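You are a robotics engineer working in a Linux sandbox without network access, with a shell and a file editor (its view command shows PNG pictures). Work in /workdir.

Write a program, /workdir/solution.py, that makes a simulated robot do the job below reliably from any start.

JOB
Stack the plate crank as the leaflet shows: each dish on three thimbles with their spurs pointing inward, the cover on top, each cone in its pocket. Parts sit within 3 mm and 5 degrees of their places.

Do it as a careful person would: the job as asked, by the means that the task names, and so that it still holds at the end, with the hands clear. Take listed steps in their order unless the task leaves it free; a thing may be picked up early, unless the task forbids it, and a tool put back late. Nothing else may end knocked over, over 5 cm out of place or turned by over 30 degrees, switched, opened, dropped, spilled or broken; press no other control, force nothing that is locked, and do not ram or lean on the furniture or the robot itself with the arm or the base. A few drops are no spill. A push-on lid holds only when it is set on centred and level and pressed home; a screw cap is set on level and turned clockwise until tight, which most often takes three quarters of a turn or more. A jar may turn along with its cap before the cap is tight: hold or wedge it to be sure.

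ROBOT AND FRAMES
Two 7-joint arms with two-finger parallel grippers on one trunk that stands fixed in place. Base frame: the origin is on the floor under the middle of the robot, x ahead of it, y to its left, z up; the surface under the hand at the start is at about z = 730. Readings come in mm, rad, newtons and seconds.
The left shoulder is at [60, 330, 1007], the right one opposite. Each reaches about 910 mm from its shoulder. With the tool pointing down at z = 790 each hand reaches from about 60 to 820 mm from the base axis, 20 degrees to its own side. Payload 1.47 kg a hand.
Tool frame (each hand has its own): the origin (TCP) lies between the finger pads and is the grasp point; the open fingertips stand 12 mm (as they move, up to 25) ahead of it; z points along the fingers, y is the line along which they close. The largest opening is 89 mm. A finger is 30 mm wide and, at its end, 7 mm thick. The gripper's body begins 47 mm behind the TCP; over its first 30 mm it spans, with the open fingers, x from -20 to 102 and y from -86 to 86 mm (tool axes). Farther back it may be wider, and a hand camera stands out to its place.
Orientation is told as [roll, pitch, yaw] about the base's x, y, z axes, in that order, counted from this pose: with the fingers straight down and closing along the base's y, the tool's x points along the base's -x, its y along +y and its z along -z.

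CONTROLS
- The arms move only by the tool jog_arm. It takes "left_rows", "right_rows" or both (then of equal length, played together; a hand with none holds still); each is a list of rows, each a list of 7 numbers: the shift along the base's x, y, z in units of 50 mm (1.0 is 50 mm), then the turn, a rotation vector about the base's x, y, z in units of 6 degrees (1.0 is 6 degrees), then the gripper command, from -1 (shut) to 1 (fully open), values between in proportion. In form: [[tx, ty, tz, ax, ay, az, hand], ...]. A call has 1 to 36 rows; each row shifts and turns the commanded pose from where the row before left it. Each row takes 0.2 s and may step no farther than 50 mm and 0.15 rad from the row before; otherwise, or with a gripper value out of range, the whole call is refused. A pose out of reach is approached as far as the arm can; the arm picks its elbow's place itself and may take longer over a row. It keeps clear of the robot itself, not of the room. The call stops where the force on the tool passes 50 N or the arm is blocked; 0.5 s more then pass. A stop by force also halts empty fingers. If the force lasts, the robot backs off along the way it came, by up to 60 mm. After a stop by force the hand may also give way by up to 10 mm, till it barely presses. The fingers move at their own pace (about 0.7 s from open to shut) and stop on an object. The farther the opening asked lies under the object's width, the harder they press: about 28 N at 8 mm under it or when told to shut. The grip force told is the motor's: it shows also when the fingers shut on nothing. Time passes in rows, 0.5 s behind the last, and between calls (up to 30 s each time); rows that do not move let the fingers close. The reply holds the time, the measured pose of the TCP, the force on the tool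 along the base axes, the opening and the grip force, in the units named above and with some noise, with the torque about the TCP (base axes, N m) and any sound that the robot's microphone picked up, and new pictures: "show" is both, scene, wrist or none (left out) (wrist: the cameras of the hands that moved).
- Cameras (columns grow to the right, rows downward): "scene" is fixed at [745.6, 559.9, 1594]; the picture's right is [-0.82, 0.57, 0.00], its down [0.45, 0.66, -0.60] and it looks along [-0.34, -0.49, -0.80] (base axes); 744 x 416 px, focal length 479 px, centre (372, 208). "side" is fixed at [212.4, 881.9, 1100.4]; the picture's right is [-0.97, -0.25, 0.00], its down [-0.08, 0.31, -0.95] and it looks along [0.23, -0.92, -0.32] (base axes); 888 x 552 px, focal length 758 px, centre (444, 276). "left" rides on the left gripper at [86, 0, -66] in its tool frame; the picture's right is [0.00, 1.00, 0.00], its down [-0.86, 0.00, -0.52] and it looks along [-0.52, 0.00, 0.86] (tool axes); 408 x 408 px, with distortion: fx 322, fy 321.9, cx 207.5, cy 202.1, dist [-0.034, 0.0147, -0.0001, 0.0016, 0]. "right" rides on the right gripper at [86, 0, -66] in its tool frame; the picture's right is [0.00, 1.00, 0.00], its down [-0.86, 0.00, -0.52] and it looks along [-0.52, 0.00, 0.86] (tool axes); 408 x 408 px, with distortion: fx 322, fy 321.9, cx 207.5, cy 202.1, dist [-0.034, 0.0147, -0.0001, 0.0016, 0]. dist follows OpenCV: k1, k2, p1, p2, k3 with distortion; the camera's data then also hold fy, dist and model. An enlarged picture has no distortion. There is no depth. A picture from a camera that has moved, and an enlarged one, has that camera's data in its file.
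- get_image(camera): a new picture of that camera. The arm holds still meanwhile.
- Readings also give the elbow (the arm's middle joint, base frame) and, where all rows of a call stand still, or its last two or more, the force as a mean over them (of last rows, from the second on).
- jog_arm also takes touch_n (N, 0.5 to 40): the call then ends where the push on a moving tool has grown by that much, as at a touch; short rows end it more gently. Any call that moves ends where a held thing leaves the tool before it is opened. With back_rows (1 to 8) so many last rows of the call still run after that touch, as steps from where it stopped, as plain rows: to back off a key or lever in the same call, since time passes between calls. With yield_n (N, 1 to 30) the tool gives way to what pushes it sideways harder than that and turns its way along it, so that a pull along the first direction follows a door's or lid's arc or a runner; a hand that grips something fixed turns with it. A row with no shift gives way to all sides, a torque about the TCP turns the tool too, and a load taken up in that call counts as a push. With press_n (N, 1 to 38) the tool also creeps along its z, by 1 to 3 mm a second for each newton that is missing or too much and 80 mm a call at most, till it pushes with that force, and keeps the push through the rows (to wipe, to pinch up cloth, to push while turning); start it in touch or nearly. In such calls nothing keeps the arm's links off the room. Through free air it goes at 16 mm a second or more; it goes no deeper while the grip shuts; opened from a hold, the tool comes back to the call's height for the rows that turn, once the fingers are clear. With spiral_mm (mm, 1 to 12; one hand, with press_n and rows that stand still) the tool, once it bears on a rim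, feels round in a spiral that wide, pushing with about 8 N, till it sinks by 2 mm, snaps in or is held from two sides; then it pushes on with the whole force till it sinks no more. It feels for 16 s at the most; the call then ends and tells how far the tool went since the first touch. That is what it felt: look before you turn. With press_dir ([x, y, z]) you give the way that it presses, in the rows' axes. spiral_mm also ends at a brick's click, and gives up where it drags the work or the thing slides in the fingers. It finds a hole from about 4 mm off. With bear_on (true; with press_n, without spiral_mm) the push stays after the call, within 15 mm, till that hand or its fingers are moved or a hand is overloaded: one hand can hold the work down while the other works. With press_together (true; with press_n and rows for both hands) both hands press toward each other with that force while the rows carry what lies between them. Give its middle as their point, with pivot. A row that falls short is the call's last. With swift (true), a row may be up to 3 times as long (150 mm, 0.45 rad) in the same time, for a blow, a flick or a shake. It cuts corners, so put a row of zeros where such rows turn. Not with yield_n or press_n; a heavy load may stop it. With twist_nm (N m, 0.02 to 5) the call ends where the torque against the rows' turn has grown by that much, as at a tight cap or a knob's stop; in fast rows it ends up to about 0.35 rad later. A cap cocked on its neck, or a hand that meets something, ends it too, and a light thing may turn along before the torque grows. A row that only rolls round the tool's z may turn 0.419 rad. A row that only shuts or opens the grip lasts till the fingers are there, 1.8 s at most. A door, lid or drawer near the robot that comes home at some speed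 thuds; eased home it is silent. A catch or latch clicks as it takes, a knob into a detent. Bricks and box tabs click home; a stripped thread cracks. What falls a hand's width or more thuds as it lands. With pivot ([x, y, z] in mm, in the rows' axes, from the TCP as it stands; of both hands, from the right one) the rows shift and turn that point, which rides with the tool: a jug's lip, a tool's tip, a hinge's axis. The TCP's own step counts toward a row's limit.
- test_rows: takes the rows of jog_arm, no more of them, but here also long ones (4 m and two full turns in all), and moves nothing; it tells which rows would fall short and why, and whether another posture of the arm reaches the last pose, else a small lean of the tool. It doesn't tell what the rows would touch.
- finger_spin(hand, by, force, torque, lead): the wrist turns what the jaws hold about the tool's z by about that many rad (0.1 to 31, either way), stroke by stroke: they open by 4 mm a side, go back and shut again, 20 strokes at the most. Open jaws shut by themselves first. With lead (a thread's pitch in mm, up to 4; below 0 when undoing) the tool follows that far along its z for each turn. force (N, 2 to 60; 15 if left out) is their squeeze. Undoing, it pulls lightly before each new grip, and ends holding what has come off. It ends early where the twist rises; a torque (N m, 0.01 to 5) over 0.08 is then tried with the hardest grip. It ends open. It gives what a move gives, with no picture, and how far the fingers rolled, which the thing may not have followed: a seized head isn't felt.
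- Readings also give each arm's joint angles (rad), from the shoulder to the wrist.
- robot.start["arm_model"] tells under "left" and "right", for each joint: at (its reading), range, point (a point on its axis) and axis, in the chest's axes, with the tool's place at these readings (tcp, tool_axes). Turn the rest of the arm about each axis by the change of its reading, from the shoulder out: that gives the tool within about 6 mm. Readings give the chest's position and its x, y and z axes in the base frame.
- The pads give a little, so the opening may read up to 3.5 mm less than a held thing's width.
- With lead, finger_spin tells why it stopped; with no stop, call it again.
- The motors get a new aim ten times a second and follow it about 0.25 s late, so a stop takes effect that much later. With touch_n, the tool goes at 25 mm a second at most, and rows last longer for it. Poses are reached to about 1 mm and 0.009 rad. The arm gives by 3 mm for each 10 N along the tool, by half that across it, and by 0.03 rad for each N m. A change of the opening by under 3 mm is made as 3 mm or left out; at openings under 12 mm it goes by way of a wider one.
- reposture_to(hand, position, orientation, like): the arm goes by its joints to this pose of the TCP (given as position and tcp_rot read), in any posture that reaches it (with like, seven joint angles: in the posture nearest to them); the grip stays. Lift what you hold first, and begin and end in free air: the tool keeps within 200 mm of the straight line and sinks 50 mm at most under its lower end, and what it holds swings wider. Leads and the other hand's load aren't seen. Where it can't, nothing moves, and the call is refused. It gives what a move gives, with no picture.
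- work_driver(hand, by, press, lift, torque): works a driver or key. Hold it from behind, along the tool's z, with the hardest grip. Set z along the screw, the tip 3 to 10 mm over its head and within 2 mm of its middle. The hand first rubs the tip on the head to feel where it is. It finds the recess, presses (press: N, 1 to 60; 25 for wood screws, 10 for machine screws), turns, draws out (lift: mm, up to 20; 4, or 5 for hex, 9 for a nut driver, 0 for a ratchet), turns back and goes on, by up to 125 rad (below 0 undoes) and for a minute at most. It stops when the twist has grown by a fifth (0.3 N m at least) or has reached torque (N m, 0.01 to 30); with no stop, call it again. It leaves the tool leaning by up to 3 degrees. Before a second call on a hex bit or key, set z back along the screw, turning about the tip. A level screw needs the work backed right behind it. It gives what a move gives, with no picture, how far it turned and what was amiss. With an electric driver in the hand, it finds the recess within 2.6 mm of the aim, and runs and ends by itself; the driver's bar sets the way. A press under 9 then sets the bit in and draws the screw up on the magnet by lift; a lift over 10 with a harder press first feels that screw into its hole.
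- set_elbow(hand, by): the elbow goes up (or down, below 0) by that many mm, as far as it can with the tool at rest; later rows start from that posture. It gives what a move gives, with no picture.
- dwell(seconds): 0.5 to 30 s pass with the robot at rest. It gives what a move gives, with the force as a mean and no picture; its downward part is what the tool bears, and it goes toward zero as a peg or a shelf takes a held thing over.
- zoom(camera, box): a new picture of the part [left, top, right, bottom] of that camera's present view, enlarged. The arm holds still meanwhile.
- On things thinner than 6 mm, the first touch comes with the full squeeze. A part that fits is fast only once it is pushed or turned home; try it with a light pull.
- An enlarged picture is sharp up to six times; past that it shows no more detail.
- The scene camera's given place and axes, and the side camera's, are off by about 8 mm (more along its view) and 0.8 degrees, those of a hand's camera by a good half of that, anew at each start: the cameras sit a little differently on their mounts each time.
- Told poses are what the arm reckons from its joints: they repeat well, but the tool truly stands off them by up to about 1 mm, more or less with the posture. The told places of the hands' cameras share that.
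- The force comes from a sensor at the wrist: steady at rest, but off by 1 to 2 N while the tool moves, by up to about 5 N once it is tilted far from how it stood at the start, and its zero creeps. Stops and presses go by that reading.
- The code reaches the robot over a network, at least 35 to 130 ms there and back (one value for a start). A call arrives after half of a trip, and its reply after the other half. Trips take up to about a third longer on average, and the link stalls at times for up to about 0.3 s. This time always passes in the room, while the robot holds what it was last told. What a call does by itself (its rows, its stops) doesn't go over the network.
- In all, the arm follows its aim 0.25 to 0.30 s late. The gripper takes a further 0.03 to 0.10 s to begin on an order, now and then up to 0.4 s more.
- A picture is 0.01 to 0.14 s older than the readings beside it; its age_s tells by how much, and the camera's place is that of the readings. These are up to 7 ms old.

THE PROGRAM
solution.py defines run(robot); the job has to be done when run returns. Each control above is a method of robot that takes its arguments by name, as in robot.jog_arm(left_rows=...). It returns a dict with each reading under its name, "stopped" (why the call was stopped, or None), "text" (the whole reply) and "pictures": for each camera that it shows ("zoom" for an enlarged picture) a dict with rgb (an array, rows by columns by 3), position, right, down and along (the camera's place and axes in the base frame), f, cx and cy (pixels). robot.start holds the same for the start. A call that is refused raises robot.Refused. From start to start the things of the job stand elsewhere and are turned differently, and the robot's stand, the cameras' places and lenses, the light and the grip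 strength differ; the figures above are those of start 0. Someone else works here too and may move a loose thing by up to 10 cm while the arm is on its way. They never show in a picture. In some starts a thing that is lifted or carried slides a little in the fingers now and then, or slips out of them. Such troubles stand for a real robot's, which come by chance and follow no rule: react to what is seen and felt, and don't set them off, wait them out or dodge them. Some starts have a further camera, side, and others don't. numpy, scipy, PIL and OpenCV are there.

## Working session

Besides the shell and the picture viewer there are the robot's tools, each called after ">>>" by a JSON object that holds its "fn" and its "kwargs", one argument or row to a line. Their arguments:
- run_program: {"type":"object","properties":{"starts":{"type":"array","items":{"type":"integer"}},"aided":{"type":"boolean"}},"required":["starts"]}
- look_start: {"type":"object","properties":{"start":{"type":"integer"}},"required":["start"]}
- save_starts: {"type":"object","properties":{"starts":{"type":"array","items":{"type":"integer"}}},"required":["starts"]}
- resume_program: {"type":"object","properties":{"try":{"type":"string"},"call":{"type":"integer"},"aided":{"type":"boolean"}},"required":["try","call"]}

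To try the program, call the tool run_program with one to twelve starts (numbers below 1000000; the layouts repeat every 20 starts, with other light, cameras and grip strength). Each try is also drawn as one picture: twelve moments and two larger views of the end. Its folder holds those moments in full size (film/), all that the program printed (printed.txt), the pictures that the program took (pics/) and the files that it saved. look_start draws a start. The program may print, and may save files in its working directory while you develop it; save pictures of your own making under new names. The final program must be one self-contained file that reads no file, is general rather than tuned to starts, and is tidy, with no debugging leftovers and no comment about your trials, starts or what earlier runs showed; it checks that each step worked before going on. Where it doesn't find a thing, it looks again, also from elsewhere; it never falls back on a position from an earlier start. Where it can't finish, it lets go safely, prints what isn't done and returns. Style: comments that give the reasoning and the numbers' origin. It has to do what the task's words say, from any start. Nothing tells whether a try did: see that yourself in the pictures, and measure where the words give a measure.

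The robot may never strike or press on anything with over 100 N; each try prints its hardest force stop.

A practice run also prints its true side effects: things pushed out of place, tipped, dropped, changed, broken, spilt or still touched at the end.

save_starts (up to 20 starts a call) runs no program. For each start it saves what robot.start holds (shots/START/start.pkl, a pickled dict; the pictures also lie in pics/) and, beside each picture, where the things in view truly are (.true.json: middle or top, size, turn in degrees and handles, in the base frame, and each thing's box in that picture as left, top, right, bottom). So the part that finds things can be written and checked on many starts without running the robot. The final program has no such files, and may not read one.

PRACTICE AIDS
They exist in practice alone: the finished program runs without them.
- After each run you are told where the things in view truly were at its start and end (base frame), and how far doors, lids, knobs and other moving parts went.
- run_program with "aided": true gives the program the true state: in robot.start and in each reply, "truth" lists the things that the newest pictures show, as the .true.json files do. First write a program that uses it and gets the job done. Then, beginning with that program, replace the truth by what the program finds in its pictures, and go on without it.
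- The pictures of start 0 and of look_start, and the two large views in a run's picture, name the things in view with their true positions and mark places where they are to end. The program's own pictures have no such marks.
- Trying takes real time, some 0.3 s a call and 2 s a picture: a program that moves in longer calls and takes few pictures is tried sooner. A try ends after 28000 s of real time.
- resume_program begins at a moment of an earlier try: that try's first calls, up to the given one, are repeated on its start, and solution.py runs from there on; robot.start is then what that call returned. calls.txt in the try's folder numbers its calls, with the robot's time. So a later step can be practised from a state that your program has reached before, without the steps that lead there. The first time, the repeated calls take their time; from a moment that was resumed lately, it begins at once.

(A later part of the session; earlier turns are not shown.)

```bash
cd /workdir && ls src && wc -l src/*.py && cat src/70_job.py
```

```text
00_head.py
10_geometry.py
20_models.py
30_vision.py
40_hand.py
50_bench.py
60_grasps.py
70_job.py
    36 src/00_head.py
   186 src/10_geometry.py
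   157 src/20_models.py
   349 src/30_vision.py
   239 src/40_hand.py
   214 src/50_bench.py
   148 src/60_grasps.py
   647 src/70_job.py
  1976 total

# ----------------------------------------------------------------------------------------------
# The job
# ----------------------------------------------------------------------------------------------

# Parts and places are looked at from this height over the final pose: there the tips are clear of
# the tallest part, and the camera is still near enough to measure to half a millimetre.
HOVER = 45.0
# How far a part goes down in touch with others: a peg, the columns round a dish, a pocket.
TRAVEL_IN = {'thimble': 9.0, 'dish': 30.0, 'cover': 9.0, 'cone': 6.0}
# How much lower a part may hang after sliding in the fingers; a dish then tips about its wall.
SAG = {'thimble': 8.0, 'dish': 35.0, 'cover': 8.0, 'cone': 8.0}
# Shares of matched edges. An edge between faces that are lit alike doesn't show, so a right fit
# matches only a half to four fifths of them; a wrong one matches a third at best.
CLEAR = 0.4         # tells by itself that a part is there
FAIR = 0.3          # will do for a large thing, or where the grip or a touch tells so too


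def leaflet_steps():
    """Each part in the leaflet's order, with its place in the base's frame."""
    for tier, colour in enumerate(DISHES):
        z = PLATE_TOP + tier * TIER
        for x, y, _ in COLUMNS:
            yield Thing('thimble', flat(x, y, z, heading((-x, -y))))
        yield Thing('dish', flat(z=z + SPUR_TOP), colour)
    yield Thing('cover', flat(z=PLATE_TOP + len(DISHES) * TIER))
    for (x, y, _), colour in zip(POCKETS, CONES):
        yield Thing('cone', flat(x, y, PLATE_TOP), colour)


def levelled(at):
    """The base lies flat on the board, whatever a fit makes of its height and tilt."""
    return flat(*at[:2, 3], BOARD_Z, yaw_of(at))


def misfit(thing, goal, views, others, yaws):
    """How far a part sits from its goal, in mm and degrees; infinitely far if it doesn't show there."""
    spin = 0.01 if thing.kind == 'dish' else 4
    share = best_fit(thing, [goal @ flat(yaw=yaw) for yaw in yaws], views, doubt(1.5, 0.8, 1.5, spin), others, 3)
    if share < FAIR or not rightly_coloured(thing, views):
        return np.inf, np.inf
    error = step_between(goal, thing.pose)
    return norm(error[:3]), np.degrees(norm(error[3:]))


class Job:
    def __init__(self, robot):
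        self.right, self.left = Hand(robot, 'right'), Hand(robot, 'left')
        # The right hand begins, unless only the left one's camera sees well. The other one counts as
        # at work for now, so that it's taken out of the way before anything else moves.
        self.first, self.second = sorted((self.right, self.left), key=lambda hand: hand.dazzled)
        self.hand = self.second         # the one at work; the other one waits at its own side
        self.bench = Bench()
        self.steps = list(leaflet_steps())
        self.held = None                # the part in the hand, with its pose in the tool frame
        self.width = 0.0                # of the held part between the jaws
        self.sag = 0.0                  # how much lower than believed it may hang
        self.attempt = None             # the tool pose that is being tried
        self.shunned = []               # those that have failed in this step

    @property
    def to_do(self):
        return [step for step in self.steps if step not in self.bench.stacked]

    # ---- Getting about ----

    def has_room(self, start, end, opening, room):
        """Whether hand and load keep this far from everything on the straight way between two poses."""
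        hand = self.hand
        bodies = [(hand_shape(round(max(hand.opening, opening or 0))), np.eye(4))]
        if self.held:
            bodies += [(self.held.shape, pose((0, 0, sag)) @ self.held.pose) for sag in (0, self.sag)]
        # The way is checked every 25 mm or 15 degrees, less than a finger's width.
        count = 2 + int(norm((end - start)[:3, 3]) / 25 + abs(hand.twist(start) - hand.twist(end)) / 15)
        return all(self.bench.gaps(shape, tool @ at).min() >= room
                   for tool in hand.path(start, end, np.linspace(0, 1, count)) for shape, at in bodies)

    def travel(self, goal, opening=None, exact=True):
        """Up, across and down, crossing as low as leaves 20 mm of room, or else as high as it can."""
        hand = self.hand
        # The elbow can swing out as far as the hand travels, and the side wall may be only 280 mm from
        # the shoulder; so the hand halts every 170 mm at least to set it right.
        line = hand.path(hand.aim, goal, np.linspace(0, 1, 2 + int(apart(hand.aim, goal) / 170)))
        for height in max(hand.aim[2, 3], goal[2, 3]) + np.arange(0, 300, 25):
            halts = [hand.above(tool, height) for tool in line]
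            if all(self.has_room(*leg, opening, 20) for leg in zip(halts, halts[1:])):
                break
        if halts[0][2, 3] > hand.aim[2, 3] + 3:
            hand.move(halts[0], exact=False)
        for halt in halts[1:]:
            hand.raise_elbow()
            # Far out, the arm may not get high enough; 5 mm just cover its error and the things'.
            if not self.has_room(hand.pose, halt, opening, 5):
                raise Trouble(f'the {hand.side} hand has no clear way')
            hand.move(halt, opening, exact and halt is halts[-1])
        if halts[-1][2, 3] > goal[2, 3] + 0.1:
            hand.raise_elbow()
            hand.move(goal, opening, exact)

    def park(self):
        """Beside the board's end and well above it, out of the other arm's way."""
        at = np.array([350.0, WAITING * self.hand.sign, 1000.0])
        if norm(self.hand.pose[:3, 3] - at) > 30:
            self.travel(tool_pose(at, self.hand.bearing(at) + 180), exact=False)

    def unwind(self):
        """A flipped arm runs into its joints' stops. Turning it back swings the tool by up to 200 mm, so
        that is done high over the board's near side; if it can't be, the arm may still do as it is.
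        """
        hand, at = self.hand, np.array([350.0, 250.0 * self.hand.sign, 1080.0])
        if hand.flipped():
            with contextlib.suppress(Trouble):
                self.travel(tool_pose(at, hand.bearing(at) + 180), exact=False)
                if hand.flipped() and norm(hand.pose[:3, 3] - at) < 50:
                    hand.unflip()

    def use(self, hand):
        if hand is not self.hand:
            self.park()
            self.hand = hand

    def look_down(self, x, y, height=350.0):
        """The camera is mounted at 31 degrees to the fingers; tipped by that, it looks straight down.

        Where the arm can't go so far, it stops short and looks outward by 15 degrees. Much more would
        bring the hand in line with the forearm, where the wrist may flip over.
        """
        hand, point = self.hand, np.array([x, y, BOARD_Z])
        outward = hand.bearing(point)
        tools = [hand.facing(point, height, 180, 31)]
        tools += [hand.facing(point - about('z', outward) @ (short, 0, 0), height, outward + 180, 31 + 15)
                  for short in range(0, 400, 30)]
        self.travel(next(filter(hand.in_range, tools), tools[-1]), None if self.held else OPEN, exact=False)
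        return hand.look()

    # ---- Finding things ----

    def use_to_search(self, hand):
        """Uses this hand, or the other one if only that one's camera sees well."""
        self.use(self.first if hand.dazzled and not self.first.dazzled else hand)

    def sweep(self, hand, shift=0.0):
        """Views from 350 mm, 440 mm wide: most of this hand's side of the table shows in two or more."""
        self.use_to_search(hand)
        ys = (-40, -260, -480) if hand is self.right else (370, 150)
        return [self.look_down(x + shift / 2, y + shift)
                for k, y in enumerate(ys) for x in (370, 600)[::-1 if k % 2 else 1]]

    def views_round(self, point):
        """Three views about 120 mm apart, which together tell heights; kept within easy reach."""
        if not self.held:
            self.use_to_search(self.hand)
        x, y = np.clip(point[0], 320, 620), point[1]
        return [self.look_down(x + dx, y + dy, 330) for dx, dy in ((-40, -70), (60, 0), (-40, 70))]

    def calibrate(self, turn):
        """Ties this hand and its camera to the base: by one touch, and by four views, turned by this much."""
        hand, base = self.hand, self.bench.base
        middle = base.pose[:3, 3]
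        # The shut tips touch the plate between its pegs. A miss of over 4 mm is no error of the
        # arm, but the board or a peg.
        plate = tool_pose(middle + (0, 0, PLATE_TOP + fingertips(0)), hand.bearing(middle) + 60)
        self.travel(lifted(plate, 60), 0)
        hand.move(lifted(plate, 10))
        touched = hand.feel(lifted(plate, -8), 3, 1.5)
        error = plate[2, 3] - hand.pose[2, 3]
        hand.move(lifted(plate, 60))
        if not touched or abs(error) > 4:
            raise Trouble('the base is not where it was seen')
        hand.shift((0, 0, error))
        # An error of the mount turns with the hand while the base doesn't, and the two distances
        # tell its shift from its tilt.
        views = []
        for twist, distance in ((-140, 270), (-60, 210), (60, 270), (140, 210)):
            yaw = hand.bearing(middle) + 180 + twist + turn
            tool = hand.facing(moved(base.pose, (20, 0, PLATE_TOP)), distance, yaw)
            self.travel(tool, OPEN, exact=False)
            views.append(hand.look())
        seen = base.at(base.pose)
        share, pixels = fit_mount(seen, views)
        if share < CLEAR or pixels > 3:         # twice what the arm's error of 1 mm makes
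            hand.mount = hand.told_mount
            raise Trouble('the views of the base disagree')
        hand.mount_doubt = 1.0
        # The rack's bare ceramic serves as a grey card.
        rack = moved(seen.pose, [[(98, y, 21) for y in range(-60, 61, 5)]])
        hand.cast = hand.cast + np.median(np.vstack([view.tint(rack)[0] for view in views]), 0) - TINTS['ceramic']
        # Each arm's told positions are up to about 1 mm off; the second one adopts the first one's.
        if hand is self.second and apart(seen.pose, base.pose) < 5:
            hand.shift(base.pose[:3, 3] - seen.pose[:3, 3])
        else:
            base.pose = levelled(seen.pose)

    def find_base(self, views):
        """Before calibration the camera may be 15 mm off along its view, hence three heights."""
        share, base = max((find_one('base', views, WORK_AREA, range(0, 360, 5), BOARD_Z + dz, 8)
                           for dz in (0, -12, 12)), key=lambda found: found[0])
        if share < FAIR:
            raise Trouble("the base doesn't show")
        self.bench.base = self.bench.base or base
        self.bench.move_stack(levelled(base.pose))

    def tie_to_base(self, hand, views):
        """Finds the base and calibrates on it; the base may be moved meanwhile, so this may take several tries."""
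        bench = self.bench
        for shift in (0, 60, -60, 30):
            try:
                if not bench.base:
                    self.find_base(self.sweep(self.right, shift) if shift else views)
                elif shift:
                    self.find_base(self.views_round(bench.base.middle + (shift / 2, 0, 0)))
                self.use(hand)
                self.calibrate(shift / 6)
                return
            except Trouble as trouble:
                print(f'Looking again: {trouble}.')
        raise Stuck("the base can't be found")

    def find_leaflet(self):
        """The hands have to keep clear of it. It's seen slantwise from over the board, to take it all in."""
        hand, y = self.hand, self.bench.base.pose[1, 3]
        for shift in (-90, -200, 20):
            yaw = hand.bearing((500, y)) + 35 * hand.sign
            self.travel(hand.facing((750, y + shift, 860), 420, yaw, -12), exact=False)
            share, leaflet = find_one('leaflet', [hand.look()], BEHIND_BOARD, np.arange(-15, 15.1, 1.5), TABLE_Z, 15)
            if share > CLEAR:
                return leaflet
        print('No leaflet shows behind the board.')
        return None

    def survey(self):
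        """Finds the base, the leaflet, the board and the parts."""
        bench, views = self.bench, self.sweep(self.right)
        self.tie_to_base(self.first, views)
        bench.leaflet = self.find_leaflet()
        views += self.sweep(self.left)
        self.tie_to_base(self.second, views)
        for shift in (0, 70, -70):
            if shift:
                views = self.sweep(self.right, shift) + self.sweep(self.left, shift)
            # The board lies along the table's edge; 0.75 degrees move its ends by 6 mm, within a fit's reach.
            share, board = find_one('board', views, WORK_AREA, np.arange(-9, 9.1, 0.75), TABLE_Z, 8)
            if share > FAIR:
                break
        else:
            raise Stuck("the board can't be found")
        bench.board = board
        # Fallen parts are slow to search for; that is done when a part is missed.
        bench.take_stock(views, WORK_AREA, fallen=False, leniency=0.65)

    def look_round(self, point):
        """A part isn't where it was: it may have been moved by 100 mm, or have fallen near here."""
        self.bench.take_stock(self.views_round(point), area_round(point))

    def candidates(self, wanted):
        """The parts that would do. The nearest to the stack go first, while the stack is still low.

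        If none is known, the whole table is searched again, each time from other places.
        """
        for shift in (0, 70, -70, None):
            parts = [t for t in self.bench.loose if (t.kind, t.colour) == (wanted.kind, wanted.colour)]
            if parts:
                return sorted(parts, key=lambda t: (not t.sure, apart(t.pose, self.bench.base.pose)))
            if shift is not None:
                views = self.sweep(self.right, shift) + self.sweep(self.left, shift)
                self.bench.take_stock(views, WORK_AREA, leniency=0.65)
        raise Stuck(f'no {wanted} can be found')

    def look_aslant(self, thing, twist):
        """A view of a part from one side, from as near as the hand has room."""
        hand = self.hand
        for distance in (170, 220, 270, 330):
            tool = hand.facing(thing.middle, distance, hand.bearing(thing.middle) + 180 + twist)
            if crowding(self.bench, tool, 40, None, 15) < np.inf:
                break
        self.travel(tool, 40, exact=False)
        return hand.look(thing.corners, 20)

    def sight(self, thing, grasp):
        """Measures a loose part from close by. How it is turned may have been misjudged from afar."""
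        if thing.rest is UPRIGHT:
< truncated lines 300-366 >
...            return move
        finally:
            self.bench.loose.append(thing)
        return None

    def choose(self, parts, goals):
        """The first part that the hands can take, the move, and whether it ends in the part's place."""
        for thing in parts:
            move = thing.rest is UPRIGHT and self.plan(thing, goals, True)
            if move:
                return thing, move, True
            move = self.plan_stop(thing, goals)
            if move:
                return thing, move, False
        self.look_round(parts[0].middle)
        raise Trouble(f'the hands have no way to take the {parts[0]}')

    def take(self, parts, goals):
        """Picks one of the parts up; returns the pose to take it to, and whether that is its place."""
        for _ in range(4):
            thing, move, direct = self.choose(parts, goals)
            self.use(move.hand)
            hand, grasp, thing.pose = move.hand, move.grasp, move.start
            self.attempt = thing.pose @ grasp.tool
            self.sight(thing, grasp)
            tool = thing.pose @ grasp.tool
            # The plan holds if the part is about where it was thought to be; else it's made anew.
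            if (alike(move.start, thing.pose, doubt(5, 5, 6, 10))
                    and crowding(self.bench, tool, grasp.opening, thing, 3) < np.inf):
                break
        else:
            raise Trouble(f"the {thing} doesn't show the same way twice")
        self.attempt, upright = tool, thing.rest is UPRIGHT
        if not upright:
            self.travel(lifted(tool, HOVER), grasp.opening)
        hand.move(lifted(tool, HOVER - 8))      # across first, while the tips are clear of the part
        # A fallen part lies so low that the tips should all but touch the ground.
        if hand.feel(tool if upright else lifted(tool, -1), 5, 3) and hand.pose[2, 3] > tool[2, 3] + 2:
            raise Trouble(f'the fingers met something {hand.pose[2, 3] - tool[2, 3]:.0f} mm above the {thing}')
        hand.fingers(0)
        self.width, self.sag = grasp.width, SAG[thing.kind]
        if not self.gripping():
            width = hand.opening
            hand.fingers(grasp.opening)
            raise Trouble(f'the jaws closed to {width:.0f} mm on the {thing}')
        self.bench.loose.remove(thing)
        self.held = thing.at(inv(hand.pose) @ thing.pose)
        self.held.pose[1, 3] = inv(grasp.tool)[1, 3]        # the jaws centre what they grip
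        self.attempt = None                     # a part that slips out now is no fault of the grasp
        hand.move(lifted(hand.pose, 25))
        self.attempt = move.goal @ grasp.tool
        return move.goal, direct

    def gripping(self):
        """The pads give, so the opening may read up to 3.5 mm under the part's width."""
        return -4.5 < self.hand.opening - self.width < 3

    def confirm_grip(self):
        if not self.gripping():
            raise Trouble(f'the {self.held} left the fingers')

    def measure_held(self, view):
        """Where the part sits in the fingers now: it may have shifted in them since it was taken."""
        tool = view.tool
        thing = self.held.at(tool @ self.held.pose)
        # The pads fix it best across them. A cone's flat side fixes its yaw, and a dish's doesn't show.
        spin = {'dish': 0.01, 'cone': 0.6}.get(thing.kind, 4)
        spread = np.r_[1.5, 0.8, 1, np.radians([0.7, 2, spin])]
        share = best_fit(thing, [thing.pose], [view], spread, (), 3, tool[:3, :3])
        strayed = norm(step_between(self.held.pose, inv(tool) @ thing.pose)[:5] / spread[:5]) > 2.5

        def unlikeliness(at):
            """A part slides out of the pads more readily than across them or round in them."""
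            step = step_between(inv(tool) @ thing.pose, inv(tool) @ at)
            return 0.012 * norm(step[:2]) + 0.003 * abs(step[2]) + 0.012 * np.degrees(norm(step[3:]))

        # A slide keeps to the plane of the pads, and turns the part about their middle, 15 mm past
        # the TCP. The farther it would be, the clearer it has to show; but no more than a plain fit
        # that has itself strayed by 2.5 times its spread.
        slid = thing.at(thing.pose)
        guesses = [tool @ pose((x, 0, z + 15), about('y', angle)) @ pose((0, 0, -15)) @ self.held.pose
                   for x, z, angle in itertools.product((0, -6, 6), (0, 4, 8), (0, -12, 12))]
        gain = best_fit(slid, guesses, [view], spread * (3, 1, 4, 1, 4, 2), (), 5, tool[:3, :3], unlikeliness) - share
        if gain > 0.03 * (not strayed):
            thing.pose = slid.pose
            share = best_fit(thing, [thing.pose], [view], spread, (), 2, tool[:3, :3])
        if share < FAIR:
            raise Trouble(f"the {thing} doesn't show properly in the fingers")
        self.held.pose = inv(tool) @ thing.pose
        return thing

    def aim(self, goal):
        """From above the goal, measures part and stack in one view; returns the goal and the tool's pose."""
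        hand = self.hand
        place = inv(self.bench.base.pose) @ goal
        tool = goal @ inv(self.held.pose)
        for _ in range(4):
            above = lifted(tool, HOVER)
            if apart(above, hand.pose) < 25:
                hand.move(above)
            else:
                self.travel(above)
            view = hand.look(np.vstack([moved(hand.pose, self.held.corners), self.held.at(goal).corners]), 22)
            thing = self.measure_held(view)
            goal = self.measure_stack([view], [thing])[0].pose @ place
            before, tool = tool, goal @ inv(self.held.pose)
            on_bench = self.bench.base.pose @ place @ inv(self.held.pose)
            if crowding(self.bench, on_bench, self.width + 8, None, 1.5) == np.inf:
                raise Trouble(f'the {thing} has shifted too far in the fingers')
            # A small correction is made on the way down; after a larger one it's worth a new look.
            if alike(before, tool, doubt(4, 4, 4, 6)):
                return goal, tool
        raise Trouble(f'the {self.held} keeps shifting in the fingers')

    def ease_in(self, tool, unloaded):
        """Works the held part home if it has caught on a peg's taper or a pocket's chamfer.

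        The slope pushes it toward the middle with about half the downward force. The hand follows
        that push in steps of the fit's play, 0.7 mm, so the light base isn't dragged along.
        """
        hand, shift = self.hand, np.zeros(3)
        for _ in range(6):
            if not (2 < hand.pose[2, 3] - tool[2, 3] < TRAVEL_IN[self.held.kind] + 1.5 and self.gripping()):
                return
            hand.press_down(5, shift)
            push = (hand.force - unloaded) * (1, 1, 0)
            shift = 0.7 * push / max(norm(push), 1.0)

    def put(self, goal):
        """Lowers the held part till it is felt to rest at the right height, and lets go."""
        hand, kind = self.hand, self.held.kind
        for _ in range(3):
            seat, tool = self.aim(goal)
            hand.fingers(0)                     # for a fresh reading: time has passed over the picture
            self.confirm_grip()
            unloaded = hand.force
            if hand.feel(lifted(tool, TRAVEL_IN[kind] + 6), 6, 5):
                raise Trouble(f'the {self.held} met something above its place')
            # A dish is held by one side and would tip on its spurs, so it stops just above them. The
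            # others are pushed home lightly, aiming low by the arm's error and what it gives.
            touched = hand.feel(lifted(tool, 0.2 if kind == 'dish' else -2.5), 3, 1.5)
            if touched and kind != 'dish':
                self.ease_in(tool, unloaded)
            self.confirm_grip()
            # Over half way in, a part that only rubs drops home once the fingers open.
            proud = touched * (hand.pose[2, 3] - tool[2, 3])
            if proud < 3:
                return self.let_go(seat)
            print(f'The {self.held} stopped {proud:.1f} mm above its seat; aiming again.')
        raise Trouble(f"the {self.held} won't go home")

    def set_down(self, stop):
        """Lets the held part go just above the board: a push could squeeze a cone's spire out of the pads."""
        tool = stop @ inv(self.held.pose)
        self.bench.bad_spots.append(stop[:3, 3])        # until it has worked
        self.travel(lifted(tool, HOVER + self.sag))
        if self.hand.feel(lifted(tool, 8 + self.sag), 6, 5):
            raise Trouble(f'the {self.held} met something above the board')
        self.hand.feel(lifted(tool, 1.8), 3, 2)
        self.confirm_grip()
        self.bench.bad_spots.pop()
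        self.let_go(stop)

    def let_go(self, at):
        """Opens by only 5 mm a side, to spare the neighbours. The part is loose until it's been checked."""
        thing, self.held = self.held.at(at), None
        self.bench.loose.append(thing)
        self.hand.fingers(self.width + 10)
        self.hand.move(lifted(self.hand.pose, HOVER), exact=False)
        return thing

    def check(self, thing, place):
        """Looks whether the part has stayed in its place.

        Of the 3 mm and 5 degrees allowed, 0.9 mm and 2 degrees are kept back for the error of measuring.
        """
        views = [self.hand.look(thing.corners, 25)]
        stack = self.measure_stack(views, [thing])
        shift, turn = misfit(thing, stack[0].pose @ place, views, stack, [0])
        if shift == np.inf:
            raise Trouble(f"the {thing} doesn't show in its place")
        if shift > 2.1 or turn > 3:
            raise Trouble(f'the {thing} sits {shift:.1f} mm and {turn:.1f} degrees off its place')

    def do_step(self, step):
        """Takes a part to its place, or to a spot from which it can be taken there."""
        bench = self.bench
        goals = [(0, bench.base.pose @ step.pose @ flat(yaw=yaw)) for yaw in ALIKE_IN_PLACE.get(step.kind, [0])]
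        goal, direct = self.take(self.candidates(step), goals)
        if not direct:
            return self.set_down(goal)
        place = inv(bench.base.pose) @ goal
        thing = self.put(goal)
        self.check(thing, place)
        bench.loose.remove(thing)
        bench.stacked[step] = thing.at(bench.base.pose @ place)

    # ---- Putting things right ----

    def empty_hand(self):
        """What the hand still holds is set down on the board; what it has lost is looked for."""
        hand, held = self.hand, self.held
        if not held:
            return
        hand.fingers(0)
        if hand.opening < 2:                    # thinner than any part
            self.held = None
            hand.fingers(self.width + 10)
            self.look_round(hand.pose[:3, 3])
            return
        if not self.gripping():
            # It has slid till the jaws caught its peg or spire, which ends 45 mm above the grip.
            self.width, self.sag = hand.opening + 1, 45.0

        def awkwardness(stop):
            """By preference near by and upright; a tight spot is still better than none."""
            tool = stop @ inv(held.pose)
            cost = hand.strain(tool) + apart(tool, hand.pose) / 200 + 3 * (tilt_of(stop) > 45)
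            return cost if cost == np.inf else cost + min(20, crowding(self.bench, tool, self.width + 10, None))

        spots = self.bench.free_spots(held, hand.pose[:3, 3])[:6]
        if not spots:
            raise Trouble(f'the board has no room for the {held}')
        self.set_down(min((spot @ flat(yaw=yaw) @ rest for spot in spots for yaw in range(0, 360, 30)
                           for rest in RESTS[held.kind]), key=awkwardness))

    def review(self):
        """Looks the stack over; a part that has been knocked has to be set anew, and so has all above it.

        The views are from the rack's side, where the stack doesn't hide the cones.
        """
        bench = self.bench
        views = self.views_round(moved(bench.base.pose, (60, 0, 0)))
        motion = self.measure_stack(views, bench.loose)[0].pose @ inv(bench.base.pose)

        def knocked(thing):
            if thing.kind == 'cone':            # its pocket holds it true, or not at all
                return not rightly_coloured(thing, views)
            yaws = range(0, 360, 15) if thing.kind == 'thimble' else [0]
            shift, turn = misfit(thing.at(thing.pose), motion @ thing.pose, views, bench.standing(thing), yaws)
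            # Wider limits than at the check, lest a part that passed it fail now by chance.
            return shift > 2.6 or turn > 4

        undone = [step for step, thing in bench.stacked.items() if bench.uncovered(thing) and knocked(thing)]
        lowest = min((step.pose[2, 3] for step in undone if step.kind != 'cone'), default=np.inf)
        for step in [step for step in bench.stacked if step in undone or step.pose[2, 3] > lowest]:
            print(f'The {step} has to be set anew.')
            bench.loose.append(bench.stacked.pop(step))
        bench.take_stock(views, area_round(bench.base.middle))

    def stack_up(self):
        """Does the steps in their order. After each mishap, and at the end, it looks the stack over.

        A round is one move of a part. Twenty do the job; the others are spare.
        """
        doubtful, failures = False, 0
        for _ in range(80):
            self.attempt, done = None, len(self.bench.stacked)
            try:
                self.empty_hand()
                self.unwind()
                if doubtful or not self.to_do:
                    self.review()
                strays = self.bench.strays()
                doubtful = bool(strays)         # they may hide something
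                if strays:
                    self.set_down(self.take(strays, [])[0])
                elif self.to_do:
                    self.do_step(self.to_do[0])
                else:
                    return
            except Trouble as trouble:
                print(f'Trying again: {trouble}.')
                doubtful, failures = True, failures + 1
                if self.attempt is not None:
                    self.shunned.append(self.attempt)
            if len(self.bench.stacked) > done:
                failures, self.shunned = 0, []
            if failures == 12:
                break
        raise Stuck('too many tries have failed')

    def withdraw(self):
        """Sets down what is still held, trying other spots if need be, and takes the hand away."""
        for action in [self.empty_hand] * 4 + [self.park]:
            try:
                action()
            except Trouble as trouble:
                print(f'While clearing the hands: {trouble}.')


def run(robot):
    job = Job(robot)
    try:
        job.survey()
        job.stack_up()
        print('The crank is stacked.')
    except Exception as reason:         # whatever the cause, tell what is left and clear the hands
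        print(f'Stopping: {reason}. Not done:', ', '.join(map(str, job.to_do)) or 'the last check')
    job.withdraw()
```

```bash
cd /workdir && cat src/00_head.py src/40_hand.py
```

```text
"""Stacks the plate crank in the order of its leaflet: four tiers of three thimbles and a dish,
then the cover, then the three cones.

First each hand sweeps its side of the table with its own camera, and ties that camera and its
fingertips to the crank's base. Things are found by matching the edges of solid models with the
edges in the pictures. Then each step goes like this:

1. Choose a hand and a grasp that have room both where the part lies and where it goes. If there
   is none, or the part has fallen over, first stand it in a free spot.
2. Measure the part again from close by, as someone may have moved it, and pick it up.
3. Above its place, measure the part in the fingers and the stack in one picture. The errors of
   arm and camera are then the same for both, and drop out.
4. Lower it till it rests, let go, and check in another picture that it sits within the limits.

A step that fails is tried again, by preference with another grasp. After each mishap, and once
more at the end, the stack is looked over: what has fallen onto it is taken off, and what has been
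knocked is set anew.

Lengths are in mm and angles in degrees, except in rotation vectors. Poses are 4 x 4 matrices in
the robot's frame unless another is named; "the base" always means the crank's base plate.
"""

import collections
import contextlib
import functools
import itertools

import cv2
import numpy as np
from numpy.linalg import inv, norm
from scipy.fft import fft2, ifft2
from scipy.optimize import least_squares
from scipy.spatial import ConvexHull
from scipy.spatial.transform import Rotation



# ----------------------------------------------------------------------------------------------
# Moving a hand
# ----------------------------------------------------------------------------------------------

DOWN = np.diag([-1.0, 1.0, -1.0])       # the tool's axes at zero roll, pitch and yaw
OPEN = 89.0
# From the arm's model: this point of the tool frame is level with the wrist's bend, 76 mm beside it.
WRIST = (0, 0, -247)
FOLDED, STRETCHED = 135.0, 645.0        # from there to the shoulder; the arm's own limits are 131 and 649
# A hand waits this far to its own side. The other one stays 200 mm short of that, since the robot
# doesn't keep them apart by itself, and each stands out by 86 mm beside its fingers.
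WAITING = 470.0
ACROSS = WAITING - 200


class Trouble(Exception):
    """A step didn't work; the message says what was seen or felt."""


class Stuck(Exception):
    """The job can't go on."""


def tool_pose(at, yaw, lean=(0.0, 0.0, 0.0)):
    """Fingers down, turned by yaw about the vertical, then tipped by the rotation vector `lean`."""
    return pose(at, turn_by(lean) @ about('z', yaw) @ DOWN)


def yaw_and_lean(tool):
    """The reverse of tool_pose."""
    axis = np.cross(-UP, tool[:3, 2])
    lean = axis * np.arctan2(norm(axis), -tool[2, 2]) / (norm(axis) + 1e-12)
    return yaw_of(turn_by(-lean) @ tool[:3, :3] @ DOWN), lean


class Hand:
    """One arm with its gripper and camera."""

    def __init__(self, robot, side):
        self.robot, self.side = robot, side
        self.sign = 1 if side == 'left' else -1
        start = robot.start
        self.shoulder = np.add(start['chest position'], start['arm_model'][side]['point'][1])
        self.offset = np.zeros(3)       # added to told positions, so that both arms agree on the base
        self.cast = np.zeros(2)         # of its camera's colours
        self.command = 1.0              # the gripper's
        self.read(start)
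        self.aim = self.pose            # the commanded pose, from which the next rows count
        self.lens = start['pictures'][side]
        # A camera keeps its exposure. With half its picture at full scale, colours are lost, and pale
        # parts show only from close by, in the hand's own shade.
        self.dazzled = bool(np.mean(self.lens['rgb'].max(2) >= 250) > 0.5)
        self.told_mount = inv(self.pose) @ camera_pose(self.lens)
        self.mount, self.mount_doubt = self.told_mount, 4.0     # the camera in the tool frame; mm

    def call(self, control, **arguments):
        try:
            return getattr(self.robot, control)(**arguments)
        except self.robot.Refused as refusal:
            raise Trouble(f'the robot refused {control} ({refusal})') from refusal

    def read(self, reply):
        """Takes in a reply's readings; returns why the call was stopped, if it was."""
        def own(name):
            return reply[f'{self.side}_{name}']
        turn = Rotation.from_euler('xyz', own('tcp_rot')).as_matrix() @ DOWN
        self.pose = pose(self.offset + own('position'), turn)
        self.opening, self.force = own('opening'), np.array(own('wrist_force'))
        self.joints, self.elbow = np.degrees(own('joint angles')), np.array(own('elbow'))
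        return reply['stopped']

    def shift(self, by):
        """Corrects where the hand is believed to be."""
        self.offset = self.offset + by
        self.pose, self.aim = pose(by) @ self.pose, pose(by) @ self.aim

    def bearing(self, at):
        """The direction from the shoulder to a point."""
        return heading(at[:2] - self.shoulder[:2])

    def twist(self, tool):
        """The last joint's angle, near enough: 0 with the camera on the side away from the shoulder."""
        return wrap(yaw_and_lean(tool)[0] - self.bearing(tool[:3, 3]) - 180)

    def stretch(self, tool):
        """From the shoulder to the wrist's bend."""
        x, y, z = moved(inv(tool), self.shoulder) - WRIST
        return np.hypot(np.hypot(x, y) - 76, z)

    def in_range(self, tool):
        """Whether the arm may go there. Lifting by 100 mm takes 12 mm more reach."""
        across = -self.sign * moved(tool, [(0, 0, 0), WRIST])[:, 1]
        return FOLDED < self.stretch(tool) < STRETCHED - 12 and across.max() < ACROSS

    def strain(self, tool):
        """How awkward a pose is for the arm: 0 for an easy one, infinite for one not to be tried."""
        twist, stretch = abs(self.twist(tool)), self.stretch(tool)
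        lean = np.degrees(norm(yaw_and_lean(tool)[1]))
        # The last joint ends at 175 degrees; a leaning hand needs the margin. Leaning farther, the
        # gripper's body would lie on the table.
        if twist > 152 or lean > 66 or not self.in_range(tool):
            return np.inf
        return (max(0, twist - 90) / 50) ** 2 + (max(0, stretch - 540) / 70) ** 2 + (lean / 30) ** 2

    def above(self, tool, z):
        """The tool pose lifted to this height, or as near to it as the arm reaches."""
        poses = [lifted(tool, mm) for mm in np.arange(z - tool[2, 3], -1, -10)]
        return next((at for at in poses if self.stretch(at) < STRETCHED), poses[0])

    def path(self, start, goal, shares):
        """Poses on the straight way between two, never turning through the last joint's stop."""
        a, b = (np.r_[tool[:3, 3], self.twist(tool), yaw_and_lean(tool)[1]] for tool in (start, goal))
        if start is self.aim:
            # Close to the stop, only the joint's own reading tells which side of it the hand is on.
            a[3] = self.sign * self.joints[6] + wrap(a[3] - self.sign * self.joints[6])
        states = [a + (b - a) * share for share in shares]
        return [tool_pose(s[:3], s[3] + self.bearing(s) + 180, s[4:]) for s in states]

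    def rows(self, goals, stride=45.0, turn=0.14):
        """Rows through these poses; the steps stay a little under a row's limits, 50 mm and 0.15 rad."""
        rows = []
        for start, goal in zip([self.aim] + goals, goals):
            def steps(shares):
                path = self.path(start, goal, shares)
                return np.array([step_between(*pair) for pair in zip(path, path[1:])])

            shift = norm(goal[:3, 3] - start[:3, 3])
            angle = 16 * norm(steps(np.linspace(0, 1, 17))[:, 3:], axis=1).max()
            # A short last step, 3 mm or one degree, lets the arm come to rest before the call ends.
            last = 1 / max(shift / min(3, stride), np.degrees(angle), 1)
            count = int(np.ceil(max(shift / stride, angle / turn) * (1 - last))) if last < 0.5 else 0
            shares = np.r_[np.linspace(0, 1 - last, count + 1), 1]
            rows += [[*step[:3] / 50, *np.degrees(step[3:]) / 6, self.command] for step in steps(shares)]
        return np.array(rows).tolist()

    def jog(self, rows, **options):
        """Plays the rows, 36 a call; returns why they were stopped, if they were."""
        for first in range(0, len(rows), 36):
            part = rows[first:first + 36]
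            stopped = self.read(self.call('jog_arm', **{f'{self.side}_rows': part}, **options))
            for row in part:
                self.aim = nudged(self.aim, np.r_[np.multiply(row[:3], 50), np.radians(row[3:6]) * 6])
            # The arm rests up to 1 mm off its aim, anew after each move. Counting from the reading
            # would pass that on to the next move, so the reading only draws the aim toward it,
            # unless the arm has missed by about twice its precision.
            miss = step_between(self.aim, self.pose)
            fell_short = stopped or norm(miss[:3]) > 2 or norm(miss[3:]) > 0.015
            self.aim = nudged(self.aim, miss * (1 if fell_short else 0.3))
            if stopped:
                return stopped
        return None

    def raise_elbow(self):
        """The elbow drifts sideways as the hand moves, toward the wall and the first joint's stop."""
        wrist, elbow = moved(self.pose, WRIST) - self.shoulder, self.elbow - self.shoulder
        if abs(np.cross(wrist, elbow)[2]) > 60 * norm(wrist[:2]):       # 60 mm out of the upright plane
            self.read(self.call('set_elbow', hand=self.side, by=400))
            self.aim = self.pose

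    def flipped(self):
        """Whether the upper arm or the forearm has rolled over, as it may where two links line up."""
        return abs(self.joints[[2, 4]]).max() > 100

    def unflip(self):
        """Keeps the tool's pose, and takes the posture nearest to one with the elbow up and nothing rolled."""
        self.read(self.call('reposture_to', hand=self.side, position=(self.pose[:3, 3] - self.offset).tolist(),
                            orientation=Rotation.from_matrix(self.pose[:3, :3] @ DOWN).as_euler('xyz').tolist(),
                            like=[0, -0.5, 0, 2.2, 0, 1.3, 0]))
        self.aim = self.pose

    def can_follow(self, goals):
        """Whether the arm reaches all along this way. Nothing moves, so the rows may be long."""
        reply = self.call('test_rows', **{f'{self.side}_rows': self.rows(goals, 500, 0.8)[:36]})
        return not reply.get(f'{self.side} hand would fall short')

    def move(self, goal, opening=None, exact=True):
        """A move through free air; the fingers go to `opening` on the way.

        An `exact` one has failed if it misses by four times the arm's precision.
        """
        if opening is not None:
            self.set_command(opening)
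        stopped = self.jog(self.rows([goal]))
        miss = step_between(self.pose, goal)
        if stopped or exact and (norm(miss[:3]) > 4 or norm(miss[3:]) > 0.04):
            raise Trouble(f'the {self.side} hand ended {norm(miss[:3]):.0f} mm from its goal'
                          f' ({stopped or "out of reach"})')

    def feel(self, goal, newtons, stride):
        """A slow move that ends at a touch; returns whether there was one.

        The force reads up to 2 N off on the way, so 3 N is the lightest touch that can be trusted.
        Without a touch the hand has to arrive, or a part might be let go in mid air; rubbing and
        the arm's give account for up to 6 mm.
        """
        touched = bool(self.jog(self.rows([goal], stride), touch_n=newtons))
        miss = norm(goal[:3, 3] - self.pose[:3, 3])
        if not touched and miss > 6:
            raise Trouble(f'the {self.side} hand ended {miss:.0f} mm from its goal without a touch')
        return touched

    def press_down(self, newtons, shift):
        """Presses down while shifting sideways; the still rows give a steady reading of the force."""
        rows = [[*step / 50, 0, 0, 0, self.command] for step in (shift, *np.zeros((3, 3)))]
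        self.jog(np.array(rows).tolist(), press_n=newtons, press_dir=[0, 0, -1])

    def set_command(self, opening):
        """The opening is linear in the command, from -0.6 mm (pressed shut) to 89 mm."""
        self.command = float(np.clip((opening + 0.6) / 44.8 - 1, -1, 1))

    def fingers(self, opening):
        self.set_command(opening)
        self.jog([[0.0] * 6 + [self.command]])

    def facing(self, point, distance, yaw, tip=0.0):
        """The tool pose that has the point in mid picture, with the hand tipped about the jaws' line."""
        turn = about('z', yaw) @ DOWN @ about('y', tip)
        return pose(point - turn @ moved(self.told_mount, (0, 0, distance)), turn)

    def look(self, points=None, margin=8.0):
        """A view of these points and `margin` mm round them, or the camera's whole view.

        Even that is taken as an enlarged picture, since those are free of distortion.
        """
        size = self.lens['rgb'].shape[0]
        box = [0, 0, size, size]
        if points is not None:
            local = moved(inv(self.pose @ self.mount), points)
            depth = np.maximum(local[:, 2:], 30)
            lens = self.lens
            pixels = lens['f'] * local[:, :2] / depth + (lens['cx'], lens['cy'])
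            low, high = np.clip(pixels.min(0), 0, size), np.clip(pixels.max(0), 0, size)
            # Enlarging past four times adds blur and grain rather than detail.
            half = int(np.clip((high - low).max() / 2 + margin * lens['f'] / depth.mean(), size // 8, size // 2))
            u, v = np.clip((low + high) / 2, half, size - half).astype(int).tolist()
            box = [u - half, v - half, u + half, v + half]
        return View(self, self.call('zoom', camera=self.side, box=box)['pictures']['zoom'])
```

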